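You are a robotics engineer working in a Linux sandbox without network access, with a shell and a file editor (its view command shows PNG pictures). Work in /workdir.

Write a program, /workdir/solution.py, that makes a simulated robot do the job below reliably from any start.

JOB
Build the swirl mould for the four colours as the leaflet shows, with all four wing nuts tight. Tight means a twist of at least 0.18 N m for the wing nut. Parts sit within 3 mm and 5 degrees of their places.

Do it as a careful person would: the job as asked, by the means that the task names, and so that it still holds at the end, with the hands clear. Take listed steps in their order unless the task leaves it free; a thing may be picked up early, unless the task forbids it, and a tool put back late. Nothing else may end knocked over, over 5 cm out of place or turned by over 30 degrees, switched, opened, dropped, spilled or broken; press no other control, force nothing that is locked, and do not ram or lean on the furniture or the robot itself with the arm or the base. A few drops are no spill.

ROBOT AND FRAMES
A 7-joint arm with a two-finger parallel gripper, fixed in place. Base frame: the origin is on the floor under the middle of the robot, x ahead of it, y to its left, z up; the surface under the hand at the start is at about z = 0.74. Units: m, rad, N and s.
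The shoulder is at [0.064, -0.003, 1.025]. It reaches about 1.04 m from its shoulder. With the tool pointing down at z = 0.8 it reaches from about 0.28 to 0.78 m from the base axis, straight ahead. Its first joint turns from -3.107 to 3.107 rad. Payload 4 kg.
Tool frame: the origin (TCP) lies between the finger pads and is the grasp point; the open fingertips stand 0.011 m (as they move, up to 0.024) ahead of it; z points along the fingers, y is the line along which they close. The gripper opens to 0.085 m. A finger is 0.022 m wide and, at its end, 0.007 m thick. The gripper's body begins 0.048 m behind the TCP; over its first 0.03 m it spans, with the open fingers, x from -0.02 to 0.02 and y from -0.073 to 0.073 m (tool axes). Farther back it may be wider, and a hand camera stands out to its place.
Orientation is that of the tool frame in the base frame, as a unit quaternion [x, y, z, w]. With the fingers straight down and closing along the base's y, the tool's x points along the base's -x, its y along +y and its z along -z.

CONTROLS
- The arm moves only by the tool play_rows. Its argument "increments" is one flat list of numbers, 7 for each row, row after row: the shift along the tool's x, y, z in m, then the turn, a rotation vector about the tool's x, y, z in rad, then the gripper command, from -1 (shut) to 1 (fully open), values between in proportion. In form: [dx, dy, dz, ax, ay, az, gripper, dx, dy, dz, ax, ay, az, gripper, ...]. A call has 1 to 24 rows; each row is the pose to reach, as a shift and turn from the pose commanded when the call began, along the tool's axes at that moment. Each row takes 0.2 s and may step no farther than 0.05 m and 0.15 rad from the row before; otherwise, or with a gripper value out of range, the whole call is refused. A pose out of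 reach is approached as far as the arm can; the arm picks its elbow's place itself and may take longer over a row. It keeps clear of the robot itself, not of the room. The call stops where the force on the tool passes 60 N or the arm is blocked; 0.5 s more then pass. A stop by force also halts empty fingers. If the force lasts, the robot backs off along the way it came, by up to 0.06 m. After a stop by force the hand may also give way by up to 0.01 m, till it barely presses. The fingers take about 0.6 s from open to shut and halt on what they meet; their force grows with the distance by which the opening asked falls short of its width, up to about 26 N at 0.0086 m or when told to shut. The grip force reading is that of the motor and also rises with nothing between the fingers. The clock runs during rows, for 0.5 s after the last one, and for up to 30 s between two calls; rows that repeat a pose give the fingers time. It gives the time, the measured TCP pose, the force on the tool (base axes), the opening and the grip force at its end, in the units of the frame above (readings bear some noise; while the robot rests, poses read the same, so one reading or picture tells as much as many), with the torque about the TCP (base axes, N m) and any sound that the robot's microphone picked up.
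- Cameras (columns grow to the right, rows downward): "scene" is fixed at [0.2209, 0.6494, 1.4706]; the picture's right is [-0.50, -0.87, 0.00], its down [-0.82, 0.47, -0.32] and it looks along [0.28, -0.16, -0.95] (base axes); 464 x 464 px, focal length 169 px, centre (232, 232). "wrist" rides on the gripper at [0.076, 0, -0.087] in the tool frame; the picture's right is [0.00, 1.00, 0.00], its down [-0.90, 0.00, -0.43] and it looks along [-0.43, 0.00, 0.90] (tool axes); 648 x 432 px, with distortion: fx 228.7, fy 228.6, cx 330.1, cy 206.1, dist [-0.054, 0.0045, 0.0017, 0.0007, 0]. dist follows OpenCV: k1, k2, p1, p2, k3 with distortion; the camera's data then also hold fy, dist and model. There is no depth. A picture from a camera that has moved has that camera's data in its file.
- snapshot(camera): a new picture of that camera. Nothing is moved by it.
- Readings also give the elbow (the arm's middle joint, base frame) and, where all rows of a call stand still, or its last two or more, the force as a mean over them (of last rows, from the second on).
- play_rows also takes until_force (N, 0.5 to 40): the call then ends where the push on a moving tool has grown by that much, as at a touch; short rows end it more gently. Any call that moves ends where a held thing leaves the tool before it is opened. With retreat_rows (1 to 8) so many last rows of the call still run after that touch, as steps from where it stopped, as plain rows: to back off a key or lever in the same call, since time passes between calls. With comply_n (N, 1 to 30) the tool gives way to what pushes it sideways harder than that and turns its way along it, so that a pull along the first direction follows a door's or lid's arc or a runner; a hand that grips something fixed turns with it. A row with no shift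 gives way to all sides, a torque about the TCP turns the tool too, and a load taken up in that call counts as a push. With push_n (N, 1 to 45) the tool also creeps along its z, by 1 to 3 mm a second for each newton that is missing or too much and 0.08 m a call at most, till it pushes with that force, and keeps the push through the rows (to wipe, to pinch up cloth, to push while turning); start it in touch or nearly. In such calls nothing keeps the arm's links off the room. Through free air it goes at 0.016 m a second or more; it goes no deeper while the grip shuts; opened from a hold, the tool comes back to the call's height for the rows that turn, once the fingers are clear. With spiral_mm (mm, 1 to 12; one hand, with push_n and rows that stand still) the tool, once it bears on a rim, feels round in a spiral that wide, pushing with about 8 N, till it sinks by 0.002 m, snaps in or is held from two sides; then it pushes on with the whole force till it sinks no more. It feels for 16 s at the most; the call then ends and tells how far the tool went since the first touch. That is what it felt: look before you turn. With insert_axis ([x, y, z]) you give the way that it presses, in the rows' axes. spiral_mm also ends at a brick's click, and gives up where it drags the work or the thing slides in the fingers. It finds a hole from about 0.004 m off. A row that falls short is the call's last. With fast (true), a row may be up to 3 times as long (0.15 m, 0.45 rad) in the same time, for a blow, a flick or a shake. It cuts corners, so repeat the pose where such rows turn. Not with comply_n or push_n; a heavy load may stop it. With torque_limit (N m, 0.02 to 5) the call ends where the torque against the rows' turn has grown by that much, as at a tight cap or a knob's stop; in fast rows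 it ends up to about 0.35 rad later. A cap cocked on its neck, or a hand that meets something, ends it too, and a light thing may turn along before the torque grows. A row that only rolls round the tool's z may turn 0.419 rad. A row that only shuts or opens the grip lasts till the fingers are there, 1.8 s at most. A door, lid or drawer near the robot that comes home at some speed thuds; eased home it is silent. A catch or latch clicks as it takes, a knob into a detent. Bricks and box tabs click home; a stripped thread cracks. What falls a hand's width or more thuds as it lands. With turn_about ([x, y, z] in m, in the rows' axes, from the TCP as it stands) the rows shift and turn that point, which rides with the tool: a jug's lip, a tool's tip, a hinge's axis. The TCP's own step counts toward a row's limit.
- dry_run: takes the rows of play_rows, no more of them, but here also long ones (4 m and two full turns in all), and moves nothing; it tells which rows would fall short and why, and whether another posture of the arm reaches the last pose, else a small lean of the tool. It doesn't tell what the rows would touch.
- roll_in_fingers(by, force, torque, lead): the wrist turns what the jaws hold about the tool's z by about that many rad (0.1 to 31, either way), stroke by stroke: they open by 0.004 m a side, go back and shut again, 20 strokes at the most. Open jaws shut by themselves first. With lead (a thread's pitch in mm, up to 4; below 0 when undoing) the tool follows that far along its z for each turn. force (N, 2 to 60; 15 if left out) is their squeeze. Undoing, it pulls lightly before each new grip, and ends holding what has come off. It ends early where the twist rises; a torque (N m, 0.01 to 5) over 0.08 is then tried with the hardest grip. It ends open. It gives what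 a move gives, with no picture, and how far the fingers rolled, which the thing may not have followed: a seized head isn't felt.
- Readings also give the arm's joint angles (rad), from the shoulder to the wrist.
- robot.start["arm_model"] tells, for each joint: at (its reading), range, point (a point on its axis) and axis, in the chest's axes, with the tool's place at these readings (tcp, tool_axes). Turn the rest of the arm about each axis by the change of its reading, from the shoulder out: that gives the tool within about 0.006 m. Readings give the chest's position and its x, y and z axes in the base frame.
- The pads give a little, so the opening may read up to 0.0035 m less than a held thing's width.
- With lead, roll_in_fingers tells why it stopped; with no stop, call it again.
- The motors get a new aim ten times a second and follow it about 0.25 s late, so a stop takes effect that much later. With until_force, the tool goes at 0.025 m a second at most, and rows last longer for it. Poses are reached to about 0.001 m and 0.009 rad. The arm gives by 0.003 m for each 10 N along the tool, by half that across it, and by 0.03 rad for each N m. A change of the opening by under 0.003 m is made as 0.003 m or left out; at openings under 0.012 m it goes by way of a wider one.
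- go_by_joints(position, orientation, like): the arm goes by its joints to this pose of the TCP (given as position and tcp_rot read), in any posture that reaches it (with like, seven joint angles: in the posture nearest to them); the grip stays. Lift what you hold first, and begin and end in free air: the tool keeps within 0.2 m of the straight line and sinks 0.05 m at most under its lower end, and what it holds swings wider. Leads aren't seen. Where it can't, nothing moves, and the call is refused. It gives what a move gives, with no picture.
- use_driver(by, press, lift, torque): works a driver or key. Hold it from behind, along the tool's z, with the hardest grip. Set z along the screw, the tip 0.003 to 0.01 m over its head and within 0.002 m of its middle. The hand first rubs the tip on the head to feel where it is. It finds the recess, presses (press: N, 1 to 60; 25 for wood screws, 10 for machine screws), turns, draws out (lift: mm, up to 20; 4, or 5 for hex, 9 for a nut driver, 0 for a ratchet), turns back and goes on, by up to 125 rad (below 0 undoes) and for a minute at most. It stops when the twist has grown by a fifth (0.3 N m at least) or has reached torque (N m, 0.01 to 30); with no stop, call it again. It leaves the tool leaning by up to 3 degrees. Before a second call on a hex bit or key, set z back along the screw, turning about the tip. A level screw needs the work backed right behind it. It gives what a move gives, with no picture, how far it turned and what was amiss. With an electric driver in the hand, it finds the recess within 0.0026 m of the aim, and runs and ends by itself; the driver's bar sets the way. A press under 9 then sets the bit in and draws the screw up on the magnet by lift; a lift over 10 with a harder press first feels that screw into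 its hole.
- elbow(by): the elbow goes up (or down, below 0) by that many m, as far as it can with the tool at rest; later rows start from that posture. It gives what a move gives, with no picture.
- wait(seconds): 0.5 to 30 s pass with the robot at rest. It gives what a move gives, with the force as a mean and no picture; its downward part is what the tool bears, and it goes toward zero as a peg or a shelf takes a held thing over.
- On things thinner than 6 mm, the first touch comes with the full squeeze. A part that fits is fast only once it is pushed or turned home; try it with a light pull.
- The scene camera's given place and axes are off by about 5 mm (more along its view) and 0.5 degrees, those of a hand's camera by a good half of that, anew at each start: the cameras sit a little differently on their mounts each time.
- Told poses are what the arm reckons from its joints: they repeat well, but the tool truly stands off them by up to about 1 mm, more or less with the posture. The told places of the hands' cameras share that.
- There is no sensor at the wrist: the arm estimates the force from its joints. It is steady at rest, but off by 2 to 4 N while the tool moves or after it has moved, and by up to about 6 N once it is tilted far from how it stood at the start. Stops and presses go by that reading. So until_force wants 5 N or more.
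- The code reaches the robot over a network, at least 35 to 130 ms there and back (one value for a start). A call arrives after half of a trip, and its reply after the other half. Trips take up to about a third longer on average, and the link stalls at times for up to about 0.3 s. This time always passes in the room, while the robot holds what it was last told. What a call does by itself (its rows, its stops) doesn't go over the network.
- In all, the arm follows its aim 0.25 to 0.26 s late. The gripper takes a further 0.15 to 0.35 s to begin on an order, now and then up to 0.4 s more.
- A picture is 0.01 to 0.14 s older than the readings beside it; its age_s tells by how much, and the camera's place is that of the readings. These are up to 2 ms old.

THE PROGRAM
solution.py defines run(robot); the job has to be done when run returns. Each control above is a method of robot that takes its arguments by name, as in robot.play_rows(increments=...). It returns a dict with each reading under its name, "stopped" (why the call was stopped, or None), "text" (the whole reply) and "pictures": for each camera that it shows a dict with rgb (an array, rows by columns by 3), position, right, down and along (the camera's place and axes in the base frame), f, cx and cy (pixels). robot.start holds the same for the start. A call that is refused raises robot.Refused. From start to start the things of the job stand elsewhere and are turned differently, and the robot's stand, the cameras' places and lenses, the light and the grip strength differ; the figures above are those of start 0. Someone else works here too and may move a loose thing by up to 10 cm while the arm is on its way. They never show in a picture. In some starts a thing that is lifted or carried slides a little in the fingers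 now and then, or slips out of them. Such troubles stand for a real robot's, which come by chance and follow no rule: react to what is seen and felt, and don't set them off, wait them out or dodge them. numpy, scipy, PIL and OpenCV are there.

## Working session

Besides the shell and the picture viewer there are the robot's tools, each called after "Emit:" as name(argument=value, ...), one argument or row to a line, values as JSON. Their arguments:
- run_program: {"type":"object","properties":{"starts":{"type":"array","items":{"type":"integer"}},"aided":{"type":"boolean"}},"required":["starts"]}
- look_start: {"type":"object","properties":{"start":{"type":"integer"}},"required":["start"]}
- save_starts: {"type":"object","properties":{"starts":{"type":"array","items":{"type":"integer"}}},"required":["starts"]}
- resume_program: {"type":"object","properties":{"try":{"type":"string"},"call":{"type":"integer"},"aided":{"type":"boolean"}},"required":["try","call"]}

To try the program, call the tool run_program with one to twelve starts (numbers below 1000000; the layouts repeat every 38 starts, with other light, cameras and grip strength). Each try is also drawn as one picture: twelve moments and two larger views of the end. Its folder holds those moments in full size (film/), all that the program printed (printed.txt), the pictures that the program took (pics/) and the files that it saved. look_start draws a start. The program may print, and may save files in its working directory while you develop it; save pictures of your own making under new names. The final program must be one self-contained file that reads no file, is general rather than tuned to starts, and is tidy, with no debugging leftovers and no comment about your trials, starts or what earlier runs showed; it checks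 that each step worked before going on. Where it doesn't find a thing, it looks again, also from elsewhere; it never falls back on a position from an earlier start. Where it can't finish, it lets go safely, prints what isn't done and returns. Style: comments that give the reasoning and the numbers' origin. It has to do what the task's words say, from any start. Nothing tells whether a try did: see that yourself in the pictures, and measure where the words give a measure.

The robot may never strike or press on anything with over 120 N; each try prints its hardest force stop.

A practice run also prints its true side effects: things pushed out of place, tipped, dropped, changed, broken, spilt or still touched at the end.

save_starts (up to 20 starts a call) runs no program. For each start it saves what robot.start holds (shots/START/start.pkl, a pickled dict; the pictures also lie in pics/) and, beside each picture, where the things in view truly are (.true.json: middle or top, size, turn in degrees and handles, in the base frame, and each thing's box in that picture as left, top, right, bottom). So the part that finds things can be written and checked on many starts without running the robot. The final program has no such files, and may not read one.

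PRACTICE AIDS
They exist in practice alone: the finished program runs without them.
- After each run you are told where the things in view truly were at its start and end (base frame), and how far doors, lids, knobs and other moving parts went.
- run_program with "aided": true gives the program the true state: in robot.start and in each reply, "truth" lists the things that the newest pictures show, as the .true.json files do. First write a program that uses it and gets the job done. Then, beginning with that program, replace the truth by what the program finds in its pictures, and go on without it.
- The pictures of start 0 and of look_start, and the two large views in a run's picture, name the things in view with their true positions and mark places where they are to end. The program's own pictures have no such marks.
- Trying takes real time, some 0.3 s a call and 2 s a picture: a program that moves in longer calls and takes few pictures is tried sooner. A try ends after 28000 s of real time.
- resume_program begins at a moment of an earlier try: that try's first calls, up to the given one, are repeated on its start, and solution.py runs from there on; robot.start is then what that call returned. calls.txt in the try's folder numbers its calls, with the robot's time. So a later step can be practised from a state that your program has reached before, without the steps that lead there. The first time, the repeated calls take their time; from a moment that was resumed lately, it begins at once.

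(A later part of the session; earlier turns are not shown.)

View /tmp/a.png

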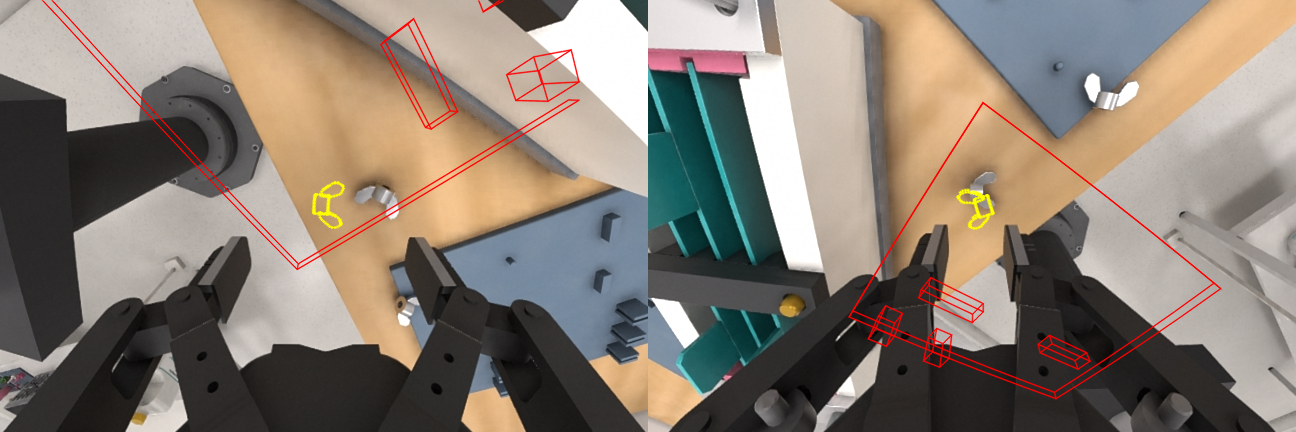

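```bash
cd /workdir; wc -l src/*.py dev/*.py; cat build.sh lg.sh; ls runs | tail -20
```

```text
    17 src/00_head.py
    86 src/10_geometry.py
   134 src/20_arm.py
   258 src/30_shapes.py
   186 src/40_vision.py
   216 src/45_find.py
   324 src/50_plan.py
   126 src/60_mould.py
   107 src/65_stock.py
   263 src/70_hands.py
   209 src/80_builder.py
    27 src/90_run.py
   100 dev/aid.py
    27 dev/col.py
    23 dev/collect.py
   121 dev/data.py
    22 dev/e1.py
     1 dev/full.py
    16 dev/m1.py
    38 dev/m2.py
    15 dev/m3.py
    11 dev/m4.py
    22 dev/main1.py
    48 dev/meas.py
    17 dev/nut1.py
    18 dev/nut2.py
     7 dev/nut3.py
    21 dev/nut4.py
    18 dev/nut5.py
    21 dev/nut6.py
     6 dev/quick.py
    11 dev/show.py
    40 dev/sim.py
    27 dev/slides.py
     9 dev/sub.py
    15 dev/t1.py
     4 dev/t10.py
    15 dev/t11.py
    11 dev/t2.py
    47 dev/t3.py
     7 dev/t4.py
     4 dev/t5.py
    23 dev/t6.py
    31 dev/t7.py
     3 dev/t8.py
    19 dev/t9.py
    32 dev/t_find.py
    14 dev/t_tab.py
     7 dev/tmp.py
    20 dev/tmp2.py
    11 dev/tmp_n.py
  2855 total
#!/bin/bash
# build.sh                  -> the final program
# build.sh dev/x.py [...]   -> program + logging + development files
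cd /workdir
cat src/*.py > lib.py
if [ -z "$1" ]; then cp lib.py solution.py; else (sed 's/^def run(robot)/def job(robot)/' lib.py; cat dev/aid.py "$@"; echo; echo 'run=main') > solution.py; fi
python -c "import ast;ast.parse(open('solution.py').read())" && wc -l solution.py
#!/bin/bash
# lg.sh run from to
sed -n "$2,$3p" runs/$1/log.txt | sed 's/play_rows/pr/; s/ j3=[-0-9.]*//; s/M=\[[^]]*\] //; s/{.mean force.*//; s/.until_force.: /uf/; s/the force on the tool changed by about/dF/; s/, /,/g' | grep -v snapshot | cut -c1-${4:-130}
012_start33
012_start34
012_start35
013_start0
014_start0
015_start0
016_start0
017_start0
018_start0
019_start0
020_start0
021_start0
022_start38
022_start39
022_start40
022_start48
023_start41
023_start49
023_start52
023_start55
```

```bash
cd /workdir; cat src/00_head.py src/10_geometry.py src/20_arm.py
```

```text
"""Builds the swirl mould as its leaflet shows."""

import functools
import itertools
import math
from collections import namedtuple

import cv2
import numpy as np
from scipy.optimize import linear_sum_assignment
from scipy.spatial.transform import Rotation


class Trouble(Exception):
    """A step did not go as planned. The builder then looks again and plans anew."""


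# ---------------------------------------------------------------------------
# Geometry. A pose is a 4 x 4 matrix; lengths are in m and angles in rad.
# ---------------------------------------------------------------------------

MM = 0.001
DEG = np.pi / 180
UP = np.array([0.0, 0.0, 1.0])
inv = np.linalg.inv


def pose(position=(0, 0, 0), turn=(0, 0, 0)):
    """Pose from a position and a rotation vector."""
    T = np.eye(4)
    T[:3, :3] = cv2.Rodrigues(np.asarray(turn, float))[0]
    T[:3, 3] = position
    return T


def shift(x=0.0, y=0.0, z=0.0):
    return pose((x, y, z))


def turn_x(angle):
    return pose(turn=(angle, 0, 0))


def turn_y(angle):
    return pose(turn=(0, angle, 0))


def turn_z(angle):
    return pose(turn=(0, 0, angle))


def carry(T, points):
    """Points taken from the frame T into the frame that T is given in."""
    return np.asarray(points) @ T[:3, :3].T + T[:3, 3]


def rotvec(T):
    return Rotation.from_matrix(T[:3, :3]).as_rotvec()


def moved(T, offset):
    """T shifted by an offset given in the outer frame."""
    return pose(offset) @ T


def at_height(T, z):
    return moved(T, (0, 0, z - T[2, 3]))


def between(A, B, share):
    """Pose that lies this share of the way from A to B."""
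    step = inv(A) @ B
    return A @ pose(share * step[:3, 3], share * rotvec(step))


def gap(A, B):
    """Distance and angle between two poses."""
    step = inv(A) @ B
    return np.linalg.norm(step[:3, 3]), np.linalg.norm(rotvec(step))


def heading(vector):
    return np.arctan2(vector[1], vector[0])


def wrap(angle):
    return (angle + np.pi) % (2 * np.pi) - np.pi


def unit(vectors):
    return vectors / np.maximum(np.linalg.norm(vectors, axis=-1, keepdims=True), 1e-12)


def spaced(low, high, step):
    """Evenly spaced values from low to high, no farther apart than step."""
    return np.linspace(low, high, max(2, int(np.ceil((high - low) / step)) + 1))


def hand_pose(position, yaw, lean=0.0):
    """Tool pointing down, the camera looking towards yaw; lean tips the fingers that way too."""
    return pose(position, (0, 0, yaw)) @ turn_y(np.pi - lean)


# ---------------------------------------------------------------------------
# The arm: what it can reach, and the calls that move it.
# ---------------------------------------------------------------------------

# From the arm model: where the first two axes cross, then the lengths up to the TCP.
SHOULDER = np.array([0.06, 0.0, 1.025])
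UPPER_ARM, FOREARM, HAND = 0.4208, 0.3143, 0.3095
# The joints' ranges, drawn in so that plans keep off the stops and off a straight elbow or wrist.
# The first joint ends early on the left, where the robot's own mast stands.
JOINT_LOW = np.array([-2.9, -1.0, -2.9, 0.38, -2.6, 0.2, -2.95])
JOINT_HIGH = np.array([1.7, 2.1, 2.9, 2.45, 2.6, 1.98, 2.95])
SLACK = 0.06  # on its way the arm may go this much nearer to the stops
WIDEST = 0.085
MOST_ROWS = 24
ROW_SHIFT, ROW_TURN = 0.045, 0.14  # a little under what one row may step
AIM_SHIFT, AIM_TURN = 0.6 * MM, 0.35 * DEG  # the arm rounds its aim by up to this much


def joints(T, slack=0.0):
    """Joint angles that reach the tool pose with the elbow straight up, or None."""
    x, y, z = (T[:3, 3] - HAND * T[:3, 2] - SHOULDER).tolist()
    bend = (x * x + y * y + z * z - UPPER_ARM**2 - FOREARM**2) / (2 * UPPER_ARM * FOREARM)
    if abs(bend) > 1:
        return None
    swing, elbow = math.atan2(y, x), math.acos(bend)
    pitch = math.atan2(math.hypot(x, y), z) - math.atan2(FOREARM * math.sin(elbow), UPPER_ARM + FOREARM * bend)
    a, b, c, d = math.cos(swing), math.sin(swing), math.cos(pitch + elbow), math.sin(pitch + elbow)
    rest = np.array([[a * c, b * c, -d], [-b, a, 0], [a * d, b * d, c]]) @ T[:3, :3]
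    angles = np.array([swing, pitch, 0.0, elbow, math.atan2(-rest[1, 2], rest[0, 2]),
                       math.atan2(math.hypot(*rest[:2, 2]), rest[2, 2]), math.atan2(rest[2, 1], rest[2, 0])])
    return angles if ((JOINT_LOW - slack < angles) & (angles < JOINT_HIGH + slack)).all() else None


def tool_at(angles):
    swing, pitch, _, elbow, twist, bend, roll = angles
    return (pose(SHOULDER, swing * UP) @ turn_y(pitch) @ shift(z=UPPER_ARM) @ turn_y(elbow) @ shift(z=FOREARM)
            @ turn_z(-twist) @ turn_y(bend) @ turn_z(np.pi - roll) @ shift(z=HAND))


def to_polar(T):
    """A tool pose as azimuth, radius, height, roll and two tilts, all about the first joint's axis.

    The roll is close to the last joint's angle: 0 with the camera on the far side.
    """
    out = T[:3, 3] - SHOULDER
    local = turn_z(-heading(out)) @ T
    tilt = unit(np.cross(-UP, local[:3, 2])) * np.arccos(np.clip(-local[2, 2], -1, 1))
    roll = heading((pose(turn=-tilt) @ local)[:3, 0])
    return np.array([heading(out), np.hypot(*out[:2]), T[2, 3], roll, *tilt[:2]])


def from_polar(azimuth, radius, height, roll, tilt_x=0.0, tilt_y=0.0):
    return (shift(*SHOULDER[:2]) @ turn_z(azimuth) @ pose((radius, 0, height), (tilt_x, tilt_y, 0))
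            @ turn_z(roll) @ turn_x(np.pi))


def arc(A, B, bulge=0.0):
    """Poses from A to B with all joints turning evenly, so that none meets its stop. A bulge is added halfway."""
    a, b = joints(A, SLACK), joints(B, SLACK)
    shares = spaced(0, 1, 0.1 / max((np.abs(b - a) + np.pi * np.abs(bulge)).max(), 0.1))
    return [tool_at(a + share * (b - a) + np.sin(np.pi * share) * bulge) for share in shares]


def rows_along(stops, step=ROW_SHIFT):
    """Rows through a chain of poses. They start and end gently, and peak at 1.3 times the mean speed."""
    times = np.cumsum([0] + [max(far / step, angle / ROW_TURN, 1e-6) for far, angle in map(gap, stops, stops[1:])])
    even = np.linspace(0, 1, int(1.3 * times[-1]) + 2)[1:]
    places = np.interp(times[-1] * (even - 0.3 * np.sin(2 * np.pi * even) / (2 * np.pi)), times, range(len(stops)))
    legs = np.minimum(places.astype(int), len(stops) - 2)
    return [between(stops[leg], stops[leg + 1], place - leg) for leg, place in zip(legs, places)]


def stop_on(path, T):
    """Where the command stands after a stop at the measured pose T: on the path, and as far along it as T."""
    legs = [(between(A, B, share), B[:3, 3] - A[:3, 3]) for A, B in zip(path, path[1:])
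            for share in spaced(0, 1, 0.25 * MM / max(gap(A, B)[0], 0.05 * gap(A, B)[1], MM))]
    P, way = min(legs, key=lambda leg: np.linalg.norm(leg[0][:3, 3] - T[:3, 3]) + 0.05 * np.abs(leg[0] - T)[:3, :3].max())
    return moved(P, unit(way) * (unit(way) @ (T[:3, 3] - P[:3, 3])))


class Arm:
    """Keeps track of the measured pose and of the commanded one, from which all rows count."""

    def __init__(self, robot):
        self.robot = robot
        self.jaws = WIDEST
        self.read(robot.start)
        self.aim = self.tcp

    def read(self, reply):
        self.reply = reply
        self.tcp = pose(reply["position"], Rotation.from_quat(reply["tcp_rot"]).as_rotvec())
        self.opening = reply["opening"]
        self.force = np.array(reply["force"])

    def call(self, control, **arguments):
        """Runs a control that leaves the arm at a pose of its own choosing."""
        try:
            self.read(control(**arguments))
        except self.robot.Refused as refusal:
            raise Trouble(f"the robot refused a move ({refusal})") from refusal
        self.aim = self.tcp
        return self.reply["stopped"]

    def play(self, poses, jaws=None, **options):
        """Goes through the poses. Returns why the arm stopped early, or None."""
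        if jaws is not None:
            self.jaws = float(np.clip(jaws, 0, WIDEST))
        for first in range(0, len(poses), MOST_ROWS):
            batch = poses[first:first + MOST_ROWS]
            steps = [inv(self.aim) @ T for T in batch]
            rows = [[*step[:3, 3], *rotvec(step), 2 * self.jaws / WIDEST - 1] for step in steps]
            start = self.aim
            stopped = self.call(self.robot.play_rows, increments=np.ravel(rows).tolist(), **options)
            if stopped:
                self.aim = stop_on([start, *batch], self.tcp)
                return stopped
            self.aim = batch[-1]
        return None

    def sync(self):
        """In free air the command lies within the rounding of the measured pose; this draws the record to it."""
        offset = np.clip(self.aim[:3, 3] - self.tcp[:3, 3], -AIM_SHIFT, AIM_SHIFT)
        turn = np.clip(rotvec(inv(self.tcp) @ self.aim), -AIM_TURN, AIM_TURN)
        self.aim = moved(self.tcp @ pose(turn=turn), offset)

    def go(self, target, jaws=None, step=ROW_SHIFT, **options):
        return self.play(rows_along([self.aim, target], step), jaws, **options)

    def set_jaws(self, jaws):
        """The fingers start up to 0.75 s late and take 0.6 s, hence the repeated rows."""
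        return self.play([self.aim] * 5, jaws)
```

```bash
cd /workdir; cat src/30_shapes.py src/40_vision.py
```

```text
# ---------------------------------------------------------------------------
# Shapes. Sizes are written in mm, as measured on the parts in close pictures.
# A set of boxes is an array k x 5 x 3: three axes, the centre and the half sizes.
# ---------------------------------------------------------------------------

TABLE = 0.74
NO_BOXES = np.zeros((0, 5, 3))


def box(x, y, z):
    """One box from its spans along the three axes, in mm."""
    low, high = np.sort([x, y, z]).T * MM
    return np.vstack([np.eye(3), (low + high) / 2, (high - low) / 2])[None]


def placed(boxes, T):
    out = boxes.copy()
    out[:, :4] = boxes[:, :4] @ T[:3, :3].T
    out[:, 3] += T[:3, 3]
    return out


def corners(boxes):
    signs = np.array(list(itertools.product((-1, 1), repeat=3)))
    return (boxes[:, None, 3] + (signs * boxes[:, None, 4]) @ boxes[:, :3]).reshape(-1, 3)


def clearance(A, B, most=0.03):
    """Least gap between two sets of boxes by separating axes, counted up to most. Below 0 they overlap."""
    offset = B[None, :, 3] - A[:, None, 3]
    radii = np.linalg.norm(A[:, 4], axis=1)
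    outside = np.abs(np.einsum("abk,bik->abi", offset, B[:, :3])) - B[None, :, 4]
    i, j = np.nonzero(outside.max(2) - radii[:, None] < most)
    if not len(i):
        return most
    a, b = A[i], B[j]
    across = np.cross(a[:, :3, None], b[:, None, :3]).reshape(-1, 9, 3)
    across = np.where(np.linalg.norm(across, axis=2, keepdims=True) > 1e-3, unit(across), a[:, :1])
    axes = np.concatenate([a[:, :3], b[:, :3], across], axis=1)
    spans = sum((np.abs(axes @ c[:, :3].transpose(0, 2, 1)) * c[:, None, 4]).sum(2) for c in (a, b))
    return min(most, (np.abs((axes * offset[i, j, None]).sum(2)) - spans).max(1).min())


def hidden(points, eye, boxes):
    """Which points have a box between them and the eye."""
    if not len(points) or not len(boxes):
        return np.zeros(len(points), bool)
    start = np.einsum("kij,kj->ki", boxes[:, :3], eye - boxes[:, 3])[..., None].astype(np.float32)
    way = (boxes[:, :3] @ (points - eye).T).astype(np.float32) + 1e-9
    half = (boxes[:, 4, :, None] - 0.2 * MM).astype(np.float32)
    one, other = (-half - start) / way, (half - start) / way
    enter, leave = np.minimum(one, other).max(1), np.maximum(one, other).min(1)
    return ((enter < leave) & (enter < 1) & (leave > 0)).any(0)


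class Shape:
    """A rigid thing: boxes that enclose it, and samples of its edges and faces to find it by.

    Its origin lies under its middle as it stands in the mould, with x along its length.
    """

    def __init__(self, name, tint, step):
        self.name, self.tint, self.step = name, tint, step
        self.boxes = NO_BOXES
        self.cores = NO_BOXES  # boxes that hide its own edges: those of a rod lie inside it
        self.edges = np.zeros((0, 4, 3))  # point, tangent, and the normals of the two faces that meet there
        self.radii = np.zeros(0)  # not 0 for a rod's outline, which lies that far to the side of the point
        self.faces = np.zeros((0, 2, 3))  # point and normal
        self.grooves = None  # a shape made of the edges of its notches alone

    def add_edges(self, points, tangent, one, other, radius=0.0):
        rows = np.stack(np.broadcast_arrays(np.asarray(points) * MM, tangent, one, other), axis=1)
        self.edges = np.vstack([self.edges, rows])
        self.radii = np.append(self.radii, np.full(len(rows), radius * MM))

    def add_line(self, start, end, one, other, radius=0.0):
        count = max(1, round(np.linalg.norm(end - start) / self.step))
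        self.add_edges(start + np.outer((np.arange(count) + 0.5) / count, end - start), unit(end - start),
                       one, other, radius)

    def block(self, x, y, z, seen=True):
        """A box. Where it is to be seen, its faces are sampled for their colour."""
        new = box(x, y, z)
        self.boxes, self.cores = np.vstack([self.boxes, new]), np.vstack([self.cores, new])
        if seen:
            centre, half = new[0, 3:]
            counts = np.ceil(half / MM / self.step).astype(int)
            ticks = [h * ((2 * np.arange(n) + 1) / n - 1) for h, n in zip(half, counts)]
            for axis, side in itertools.product(range(3), (-1, 1)):
                grid = itertools.product(*ticks[:axis], [side * half[axis]], *ticks[axis + 1:])
                self.faces = np.vstack([self.faces, [(centre + p, side * np.eye(3)[axis]) for p in grid]])
        return self

    def prism(self, outline, span, on_edge=False):
        """Edges of an outline, given anticlockwise in (x, y) and drawn along z; on_edge: in (x, z), along y."""
        frame = np.array([[1, 0, 0], [0, 0, 1], [0, -1, 0]]) if on_edge else np.eye(3)
        flat = np.array(outline, float) @ frame[:2]
        sides = unit(np.roll(flat, -1, 0) - flat)
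        normals = np.cross(sides, frame[2])
        low, high = np.outer(span, frame[2])
        for i, (start, end) in enumerate(zip(flat, np.roll(flat, -1, 0))):
            self.add_line(start + low, end + low, normals[i], -frame[2])
            self.add_line(start + high, end + high, normals[i], frame[2])
            if sides[i - 1] @ normals[i] > 0.8:  # a sharp outer corner
                self.add_line(start + low, start + high, normals[i - 1], normals[i])
        return self

    def ring(self, x, y, z, diameter, facing, hole=True):
        """The rim of a hole or of a rod's end, in a face that looks up (1) or down (-1)."""
        angles = np.linspace(0, 2 * np.pi, max(10, round(6 * diameter / self.step)), endpoint=False)
        out = np.c_[np.cos(angles), np.sin(angles), 0 * angles]
        self.add_edges((x, y, z) + out * diameter / 2, np.cross(UP, out), facing * UP, facing * UP if hole else out)
        return self

    def bore(self, x, y, z, diameter):
        return self.ring(x, y, z[0], diameter, -1).ring(x, y, z[1], diameter, 1)

    def rod(self, x, y, z, diameter, seen=True):
        radius = diameter / 2
        for side in (-1, 1):
            self.add_line(np.array([x, y, z[0]], float), np.array([x, y, z[1]], float), UP, UP, side * radius)
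        if seen:
            self.faces = np.vstack([self.faces, [(np.array([x, y, h]) * MM, 0 * UP) for h in spaced(*z, self.step)]])
        self.block((x - radius, x + radius), (y - radius, y + radius), z, seen=False)
        self.cores[-1, 4, :2] *= 0.7
        return self

    def slab(self, length, width, z, notches=()):
        """A centred block with notches (middle, width, depth) in its +y side."""
        x, y = length / 2, width / 2
        outline = [(-x, -y), (x, -y), (x, y)]
        if notches:
            self.grooves = Shape("grooves", self.tint, 1.5).block((-x, x), (-y, y), z, seen=False)
        for middle, wide, deep in sorted(notches, reverse=True):
            notch = [(middle + wide / 2, y), (middle + wide / 2, y - deep), (middle - wide / 2, y - deep), (middle - wide / 2, y)]
            outline += notch
            for (start, end), (height, facing) in itertools.product(zip(notch, notch[1:]), zip(z, (-UP, UP))):
                self.grooves.add_line(np.r_[start, height], np.r_[end, height], facing, facing)
            for lip in (notch[0], notch[-1]):
                self.grooves.add_line(np.r_[lip, z[0]], np.r_[lip, z[1]], (0, 1, 0), (0, 1, 0))
        return self.block((-x, x), (-y, y), z).prism(outline + [(-x, y)], z)

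    def holder(self, x, y, width, length, top):
        """A block that stands on a board."""
        x0, x1, y0, y1 = x - width / 2, x + width / 2, y - length / 2, y + length / 2
        self.block((x0, x1), (y0, y1), (BOARD_TOP, top), seen=False)
        return self.prism([(x0, y0), (x1, y0), (x1, y1), (x0, y1)], (BOARD_TOP, top))


def mirrored(outline):
    return [(-x, z) for x, z in reversed(outline)]


BOARD_TOP, PLATE, WALL_HEIGHT, STUD_TOP = 8, 20, 70, 112
STUD_X, ROW_Y, END_X, PITCH = 126, 52, 110, 21
STUDS = list(itertools.product((-STUD_X, STUD_X), (-ROW_Y, ROW_Y)))

BASE = Shape("base", "grey", 8).slab(290, 132, (0, PLATE)).ring(0, ROW_Y, PLATE, 11, 1).ring(0, -ROW_Y, PLATE, 11, 1)
for stud in STUDS:
    BASE.rod(*stud, (PLATE, 87), 5, seen=False).rod(*stud, (87, STUD_TOP), 6, seen=False)
    BASE.ring(*stud, STUD_TOP, 4.5, 1, hole=False)

WALL = Shape("wall", "white", 6).slab(282, 20, (0, WALL_HEIGHT), [(-END_X, 14.6, 5), (END_X, 14.6, 5)])
WALL.bore(-STUD_X, 0, (0, WALL_HEIGHT), 8).bore(STUD_X, 0, (0, WALL_HEIGHT), 8).bore(0, 0, (0, WALL_HEIGHT), 12)

PIN = Shape("pin", "brass", 3).rod(0, 0, (0, 100), 10)
for z, facing in ((0, -1), (100, 1)):  # both ends are chamfered by 1 mm
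    PIN.ring(0, 0, z, 8, facing).ring(0, 0, z - facing, 10, facing, hole=False)

END = Shape("end", "pink", 4).slab(92, 12, (0, WALL_HEIGHT), [(x, 5.5, 5) for x in (-PITCH, 0, PITCH)])

TAB_X = 58
DIVIDER = Shape("divider", "teal", 5).block((-108, 108), (-1.5, 1.5), (0, 70)).block((39, 77), (-1.5, 1.5), (70, 96))
DIVIDER.prism([(-108, 0), (108, 0), (108, 70), (77, 70), (77, 92), (73, 96), (43, 96), (39, 92), (39, 70), (-108, 70)],
              (-1.5, 1.5), on_edge=True)

COMB = Shape("comb", "black", 4).slab(126, 22, (17, 28)).bore(-ROW_Y, 0, (17, 28), 11.6).bore(ROW_Y, 0, (17, 28), 11.6)
for tooth in np.array([-1.5, -0.5, 0.5, 1.5]) * PITCH:
    COMB.block((tooth - 8.25, tooth + 8.25), (-11, 11), (0, 17))
    COMB.prism([(tooth + x, z) for x, z in [(-8.25, 17), (-8.25, 4), (-5, 0), (5, 0), (8.25, 4), (8.25, 17)]],
               (-11, 11), on_edge=True)

BAR = Shape("bar", "steel", 4).slab(126, 30, (0, 8)).bore(-ROW_Y, 0, (0, 8), 8).bore(ROW_Y, 0, (0, 8), 8)

WING = [(7, 3.5), (11, 5), (17.3, 13), (17.3, 17.5), (14.5, 20.8), (9.5, 19), (6.3, 11)]
NUT = Shape("nut", "steel", 2).rod(0, 0, (0, 10.3), 14.6).bore(0, 0, (0, 10.3), 6)
NUT.ring(0, 0, 0, 14.6, -1, hole=False).ring(0, 0, 10.3, 14.6, 1, hole=False)
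for side, wing in ((1, WING), (-1, mirrored(WING))):
    NUT.block((8 * side, 17.3 * side), (-1.5, 1.5), (10, 20)).prism(wing, (-1.5, 1.5), on_edge=True)

# The parts come on two boards, whose holders stand in the fingers' way.
WALL_BOARD, DIVIDER_BOARD = (Shape(name, "slate", 10).slab(250, 300, (0, BOARD_TOP)) for name in ("wall board", "divider board"))
for y in (-115, -55):
    WALL_BOARD.rod(95, y, (BOARD_TOP, 34), 19, seen=False).ring(95, y, 34, 11, 1)
for y in (-75, 75):
    WALL_BOARD.holder(35, y, 19, 60, 18)
for x, y in itertools.product((27, 65, 103), (-70, 70)):
    DIVIDER_BOARD.holder(x, y, 14, 20, 26)
for x in (-95, -30):
    DIVIDER_BOARD.block((x - 10, x + 10), (30, 110), (BOARD_TOP, 16), seen=False)
    for y in (-110, -50):
        DIVIDER_BOARD.block((x - 2, x + 2), (y - 2, y + 2), (BOARD_TOP, 18), seen=False)

# The leaflet's sheet, drawn flat with its lower edge on the x axis. Only its foot stands out against the table.
LEAFLET = Shape("leaflet", "paper", 10).block((-210, 210), (0, 100), (-4, 0)).block((-210, 210), (100, 320), (-4, 0), seen=False)
for start, end, out in (((-210, 0), (210, 0), (0, -1)), ((210, 0), (210, 100), (1, 0)), ((-210, 0), (-210, 100), (-1, 0))):
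    LEAFLET.add_line(np.r_[start, 0.0], np.r_[end, 0.0], np.r_[out, 0.0], UP)


TABLE_TOP = Shape("table", "wood", 40).slab(800, 1330, (-30, 0))


def fingertip(opening):
    """How far the tips stand ahead of the TCP: 11 mm when open, then more as the 57.5 mm links swing in."""
    return 0.011 + np.sqrt(0.0575**2 - (opening / 2 - 0.0057) ** 2) - 0.0441


def fingers(opening):
    """Boxes of both fingers in the tool frame: pad's end, pad's back, knuckle, inner links and the slanted outer link."""
    inner, tip = opening / 2 / MM, fingertip(opening) / MM
    knuckle = np.array([0, inner + 26, tip - 51])
    crank = np.array([0, 57 + 5 * opening / WIDEST, -64 - 23 * opening / WIDEST])
    link = knuckle - crank
    finger = np.vstack([box((-11, 11), (inner, inner + 7.5), (tip - 10, tip)),
                        box((-11, 11), (inner, inner + 14), (tip - 37, tip - 10)),
                        box((-20, 20), (inner, inner + 32), (tip - 57, tip - 37)),
                        box((-20, 20), (0, inner + 26), (-70, -48)), box((-20, 20), (0, 66), (-98, crank[2])),
                        placed(box((-14, 14), (-7, 7), (0, np.linalg.norm(link))),
                               pose(crank * MM, (np.arctan2(-link[1], link[2]), 0, 0)))])
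    return np.vstack([finger, placed(finger, turn_z(np.pi))])


def pads(opening):
    """The two pads as the hand camera sees them: 22 x 37.5 x 6.5, with rounded corners at the tip."""
    inner, tip = opening / 2 / MM, fingertip(opening) / MM
    shape = Shape("pads", "black", 2)
    for span in ((inner, inner + 6.5), (-inner - 6.5, -inner)):
        shape.prism([(-11, tip - 37.5), (11, tip - 37.5), (11, tip - 2), (9, tip), (-9, tip), (-11, tip - 2)], span, True)
        shape.block((-10, 10), span, (tip - 37.5, tip - 1), seen=False)
    return shape


# Behind the fingers: the gripper's body with its plug, the wrist with its own camera housing, the hand camera.
BODY = np.vstack([box((-38, 38), (-43, 43), (-150, -68)), box((-56, -28), (-30, 30), (-125, -80)),
                  box((-46, 46), (-46, 46), (-360, -150)), box((38, 85), (-65, 65), (-185, -140))])
CAMERA = box((30, 105), (-35, 35), (-122, -78))


@functools.cache
def hand(opening):
    return np.vstack([fingers(opening), BODY, CAMERA])


@functools.cache
def hand_corners(opening):
    return corners(hand(opening))


# ---------------------------------------------------------------------------
# Seeing: pictures from the hand camera, and the fit of a shape's edges to them.
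# ---------------------------------------------------------------------------


def sample(image, pixels, how=cv2.INTER_LINEAR):
    """Values of an image at a two-dimensional array of (column, row) pairs."""
    return cv2.remap(image, pixels.astype(np.float32), None, how, borderMode=cv2.BORDER_REPLICATE)


class Picture:
    def __init__(self, data, tool, opening, mount):
        self.rgb = np.asarray(data["rgb"], np.float32)
        self.focal = np.array([data["f"], data.get("fy", data["f"])])
        self.centre = np.array([data["cx"], data["cy"]]) - 0.5  # told from the first pixel's corner
        self.distortion = data.get("dist", np.zeros(5))
        self.tool, self.opening = tool, opening
        self.hand = placed(np.vstack([fingers(opening), BODY]), self.tool)
        self.set_mount(mount)

    def set_mount(self, mount):
        self.place = self.tool @ mount
        self.eye = self.place[:3, 3]

    def project(self, points):
        """Pixels of points in the base frame. Points behind or far beside the camera land off the picture."""
        local = (points - self.eye) @ self.place[:3, :3]
        x, y = np.moveaxis(np.clip(local[..., :2] / np.maximum(local[..., 2:], 1e-3), -2.2, 2.2), -1, 0)
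        k1, k2, p1, p2 = self.distortion[:4]
        square = x * x + y * y
        radial = 1 + square * (k1 + k2 * square)
        bent = np.stack([x * radial + 2 * p1 * x * y + p2 * (square + 2 * x * x),
                         y * radial + 2 * p2 * x * y + p1 * (square + 2 * y * y)], axis=-1)
        return bent * self.focal + self.centre

    def inside(self, pixels, margin=3):
        rows, columns = self.rgb.shape[:2]
        return np.all((pixels > margin) & (pixels < (columns - 1 - margin, rows - 1 - margin)), axis=-1)


def camera_place(data):
    axes = np.c_[data["right"], data["down"], data["along"]]
    return pose(data["position"], Rotation.from_matrix(axes).as_rotvec())


def seen_edges(shape, T, picture, others):
    """Points and tangents, in the shape's frame, of the edges that the picture should show."""
    points, tangents, one, other = shape.edges.transpose(1, 0, 2)
    sight = unit(carry(inv(T), picture.eye) - points)
    sideways = np.cross(tangents, sight)
    points = points + shape.radii[:, None] * unit(sideways)
    # A face seen at under 3 degrees, or an edge seen end on, gives no line of its own.
    keep = (np.maximum((one * sight).sum(1), (other * sight).sum(1)) > 0.05) | (shape.radii != 0)
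    keep &= (np.linalg.norm(sideways, axis=1) > 0.2) & picture.inside(picture.project(carry(T, points)))
    boxes = np.vstack([placed(shape.cores, T), others, NO_BOXES if shape.name == "pads" else picture.hand])
    lifted = points + 1.5 * MM * sight
    keep[keep] = ~hidden(carry(T, lifted[keep]), picture.eye, boxes)
    return points[keep], tangents[keep]


PROFILE_STEP = 0.25  # px


class Trace:
    """One picture's contrast across a shape's edges, and how each edge moves as the shape does."""

    def __init__(self, picture, points, tangents, frame, reach):
        self.pixels = picture.project(points)
        along = unit(picture.project(points + 0.1 * MM * tangents) - self.pixels)
        self.across = along[:, ::-1] * (1, -1)
        moves = picture.project(points + 0.1 * MM * np.eye(3)[:, None]) - self.pixels
        self.pull = (moves * self.across).sum(2).T / (0.1 * MM)
        self.points = points
        self.rates = self.rates_in(frame)
        self.offsets = np.arange(-reach, reach + 1e-6, PROFILE_STEP)
        taps = np.arange(-reach - 0.5, reach + 0.5 + 1e-6, PROFILE_STEP)
        line = self.pixels[:, None] + taps[:, None] * self.across[:, None]
        profile = sum(sample(picture.rgb, line + k * along[:, None], cv2.INTER_CUBIC) for k in (-1, 0, 1)) / 3
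        change = np.linalg.norm(profile[:, 4:] - profile[:, :-4], axis=2)
        # Contrast is taken against the brightness, so that dark parts count too.
        self.contrast = change / (profile[:, 2:-2].mean(2) + 40)
        self.change = change

    def rates_in(self, frame):
        """Pixels that each edge moves for a shift along, or a turn about, the axes of a frame."""
        axes = frame[:3, :3]
        return np.hstack([self.pull @ axes, np.cross(self.points - frame[:3, 3], self.pull) @ axes])

    def peaks(self):
        """Offset of the edge nearest to each sample, in px, and its contrast."""
        rows = np.arange(len(self.change))
        last = len(self.offsets) - 2
        at = np.argmax(self.change * np.exp(-0.5 * (self.offsets / self.offsets[-1]) ** 2), axis=1).clip(1, last)
        for _ in range(3):
            at = (at + np.argmax(self.change[rows[:, None], at[:, None] + (-1, 0, 1)], axis=1) - 1).clip(1, last)
        before, top, after = self.change[rows[:, None], at[:, None] + (-1, 0, 1)].T
        fine = np.clip(0.5 * (before - after) / np.minimum(before - 2 * top + after, -1e-6), -1, 1)
        return self.offsets[at] + PROFILE_STEP * fine, self.contrast[rows, at] * (top >= np.maximum(before, after))


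Fit = namedtuple("Fit", "pose support count")
FAINT = 0.09  # contrast of an edge that is just told from the grain


def settle(lines, change, spread):
    """One step of least squares. Faint edges and those far from the model count little."""
    rates = np.vstack([line.rates for line in lines]) * spread
    offsets, contrast = np.hstack([line.peaks() for line in lines])
    weighted = rates.T * contrast**2 / (contrast**2 + FAINT**2) / (1 + (offsets / (0.3 * lines[0].offsets[-1])) ** 2)
    return change + spread * np.linalg.solve(weighted @ rates + np.eye(len(spread)), weighted @ offsets - change / spread)


def best_change(lines, spread):
    """The change, within the spread, that brings most contrast under the edges: a narrowing random search."""
    rates = np.vstack([line.rates for line in lines])
    contrast = np.vstack([line.contrast for line in lines])
    some = slice(None, None, len(rates) // 500 + 1)
    rates, merit = rates[some], (contrast / (contrast + 2 * FAINT))[some]
    merit[:, [0, -1]] = 0
    rows, middle = np.arange(len(rates)), merit.shape[1] // 2
    random = np.random.default_rng(0)
    best = np.zeros((1, len(spread)))
    for scale in (1.0, 0.4, 0.15):
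        trials = np.vstack([best, random.normal(best[random.integers(len(best), size=1200)], scale)])
        at = np.rint((trials * spread) @ rates.T / PROFILE_STEP + middle).astype(int).clip(0, 2 * middle)
        best = trials[np.argsort(0.002 * (trials**2).sum(1) - merit[rows, at].mean(1))[:12]]
    return best[0] * spread


def fit(shape, T, pictures, others, spread, frame=None, search=6):
    """Lays the shape's edges on the pictures, starting from the pose T.

    spread holds how far T may be off: three shifts and three turns in the given frame, or else
    about the shape's middle. A search over that range, up to `search` px, picks the right lines; least squares
    then settles on them. support is the share of the expected edges that were found in place.
    """
    spread = np.asarray(spread, float)
    if frame is None:
        frame = pose(carry(T, corners(shape.boxes).mean(0)))
    seen = [(picture, *seen_edges(shape, T, picture, others)) for picture in pictures]
    seen = [entry for entry in seen if len(entry[1]) >= 6]
    if not seen:
        return Fit(T, 0.0, 0)

    def posed(change):
        return frame @ pose(change[:3], change[3:]) @ inv(frame) @ T

    def traces(change, reach):
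        now = posed(change)
        return [Trace(picture, carry(now, points), tangents @ now[:3, :3].T, frame, reach)
                for picture, points, tangents in seen]

    change = best_change(traces(np.zeros(6), search), spread) if search else np.zeros(6)
    for reach in (2.5, 1.75, 1.5):
        change = settle(traces(change, reach), change, spread)
    lines = traces(change, 1.5)
    offsets, contrast = np.hstack([line.peaks() for line in lines])
    return Fit(posed(settle(lines, change, spread)), np.mean((np.abs(offsets) < 0.8) & (contrast > FAINT)), len(offsets))


def calibrate(pictures, mount, base=None, others=NO_BOXES):
    """The camera's true place on the hand, from pictures taken with open jaws.

    The finger pads fix where it sits. The base, which lies flat and stays put from one picture to
    the next, fixes how it is turned. The unknowns are six for the mount and six for the base.
    """
    spread = np.array([4 * MM] * 3 + [0.4 * DEG] * 3 + [5 * MM, 5 * MM, 1 * MM, 0.03 * DEG, 0.03 * DEG, 1 * DEG])
    change = np.zeros(12)
    shape = pads(pictures[0].opening)
    for reach in (12, 2.5, 2.5, 1.75, 1.5, 1.5):
        blocks = []
        for picture in pictures:
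            picture.set_mount(mount @ pose(change[:3], change[3:6]))
            targets = [(shape, picture.tool, NO_BOXES, 0)]
            if base is not None:
                targets.append((BASE, base @ pose(change[6:9], change[9:]), others, 1))
            for target, T, boxes, loose in targets:
                points, tangents = seen_edges(target, T, picture, boxes)
                if len(points) > 20:
                    line = Trace(picture, carry(T, points), tangents @ T[:3, :3].T, T, reach)
                    line.rates = np.hstack([-line.rates_in(picture.place), loose * line.rates])
                    blocks.append(line)
        change = settle(blocks, change, spread) if reach < 3 else best_change(blocks, spread / 2)
    return mount @ pose(change[:3], change[3:6])
```

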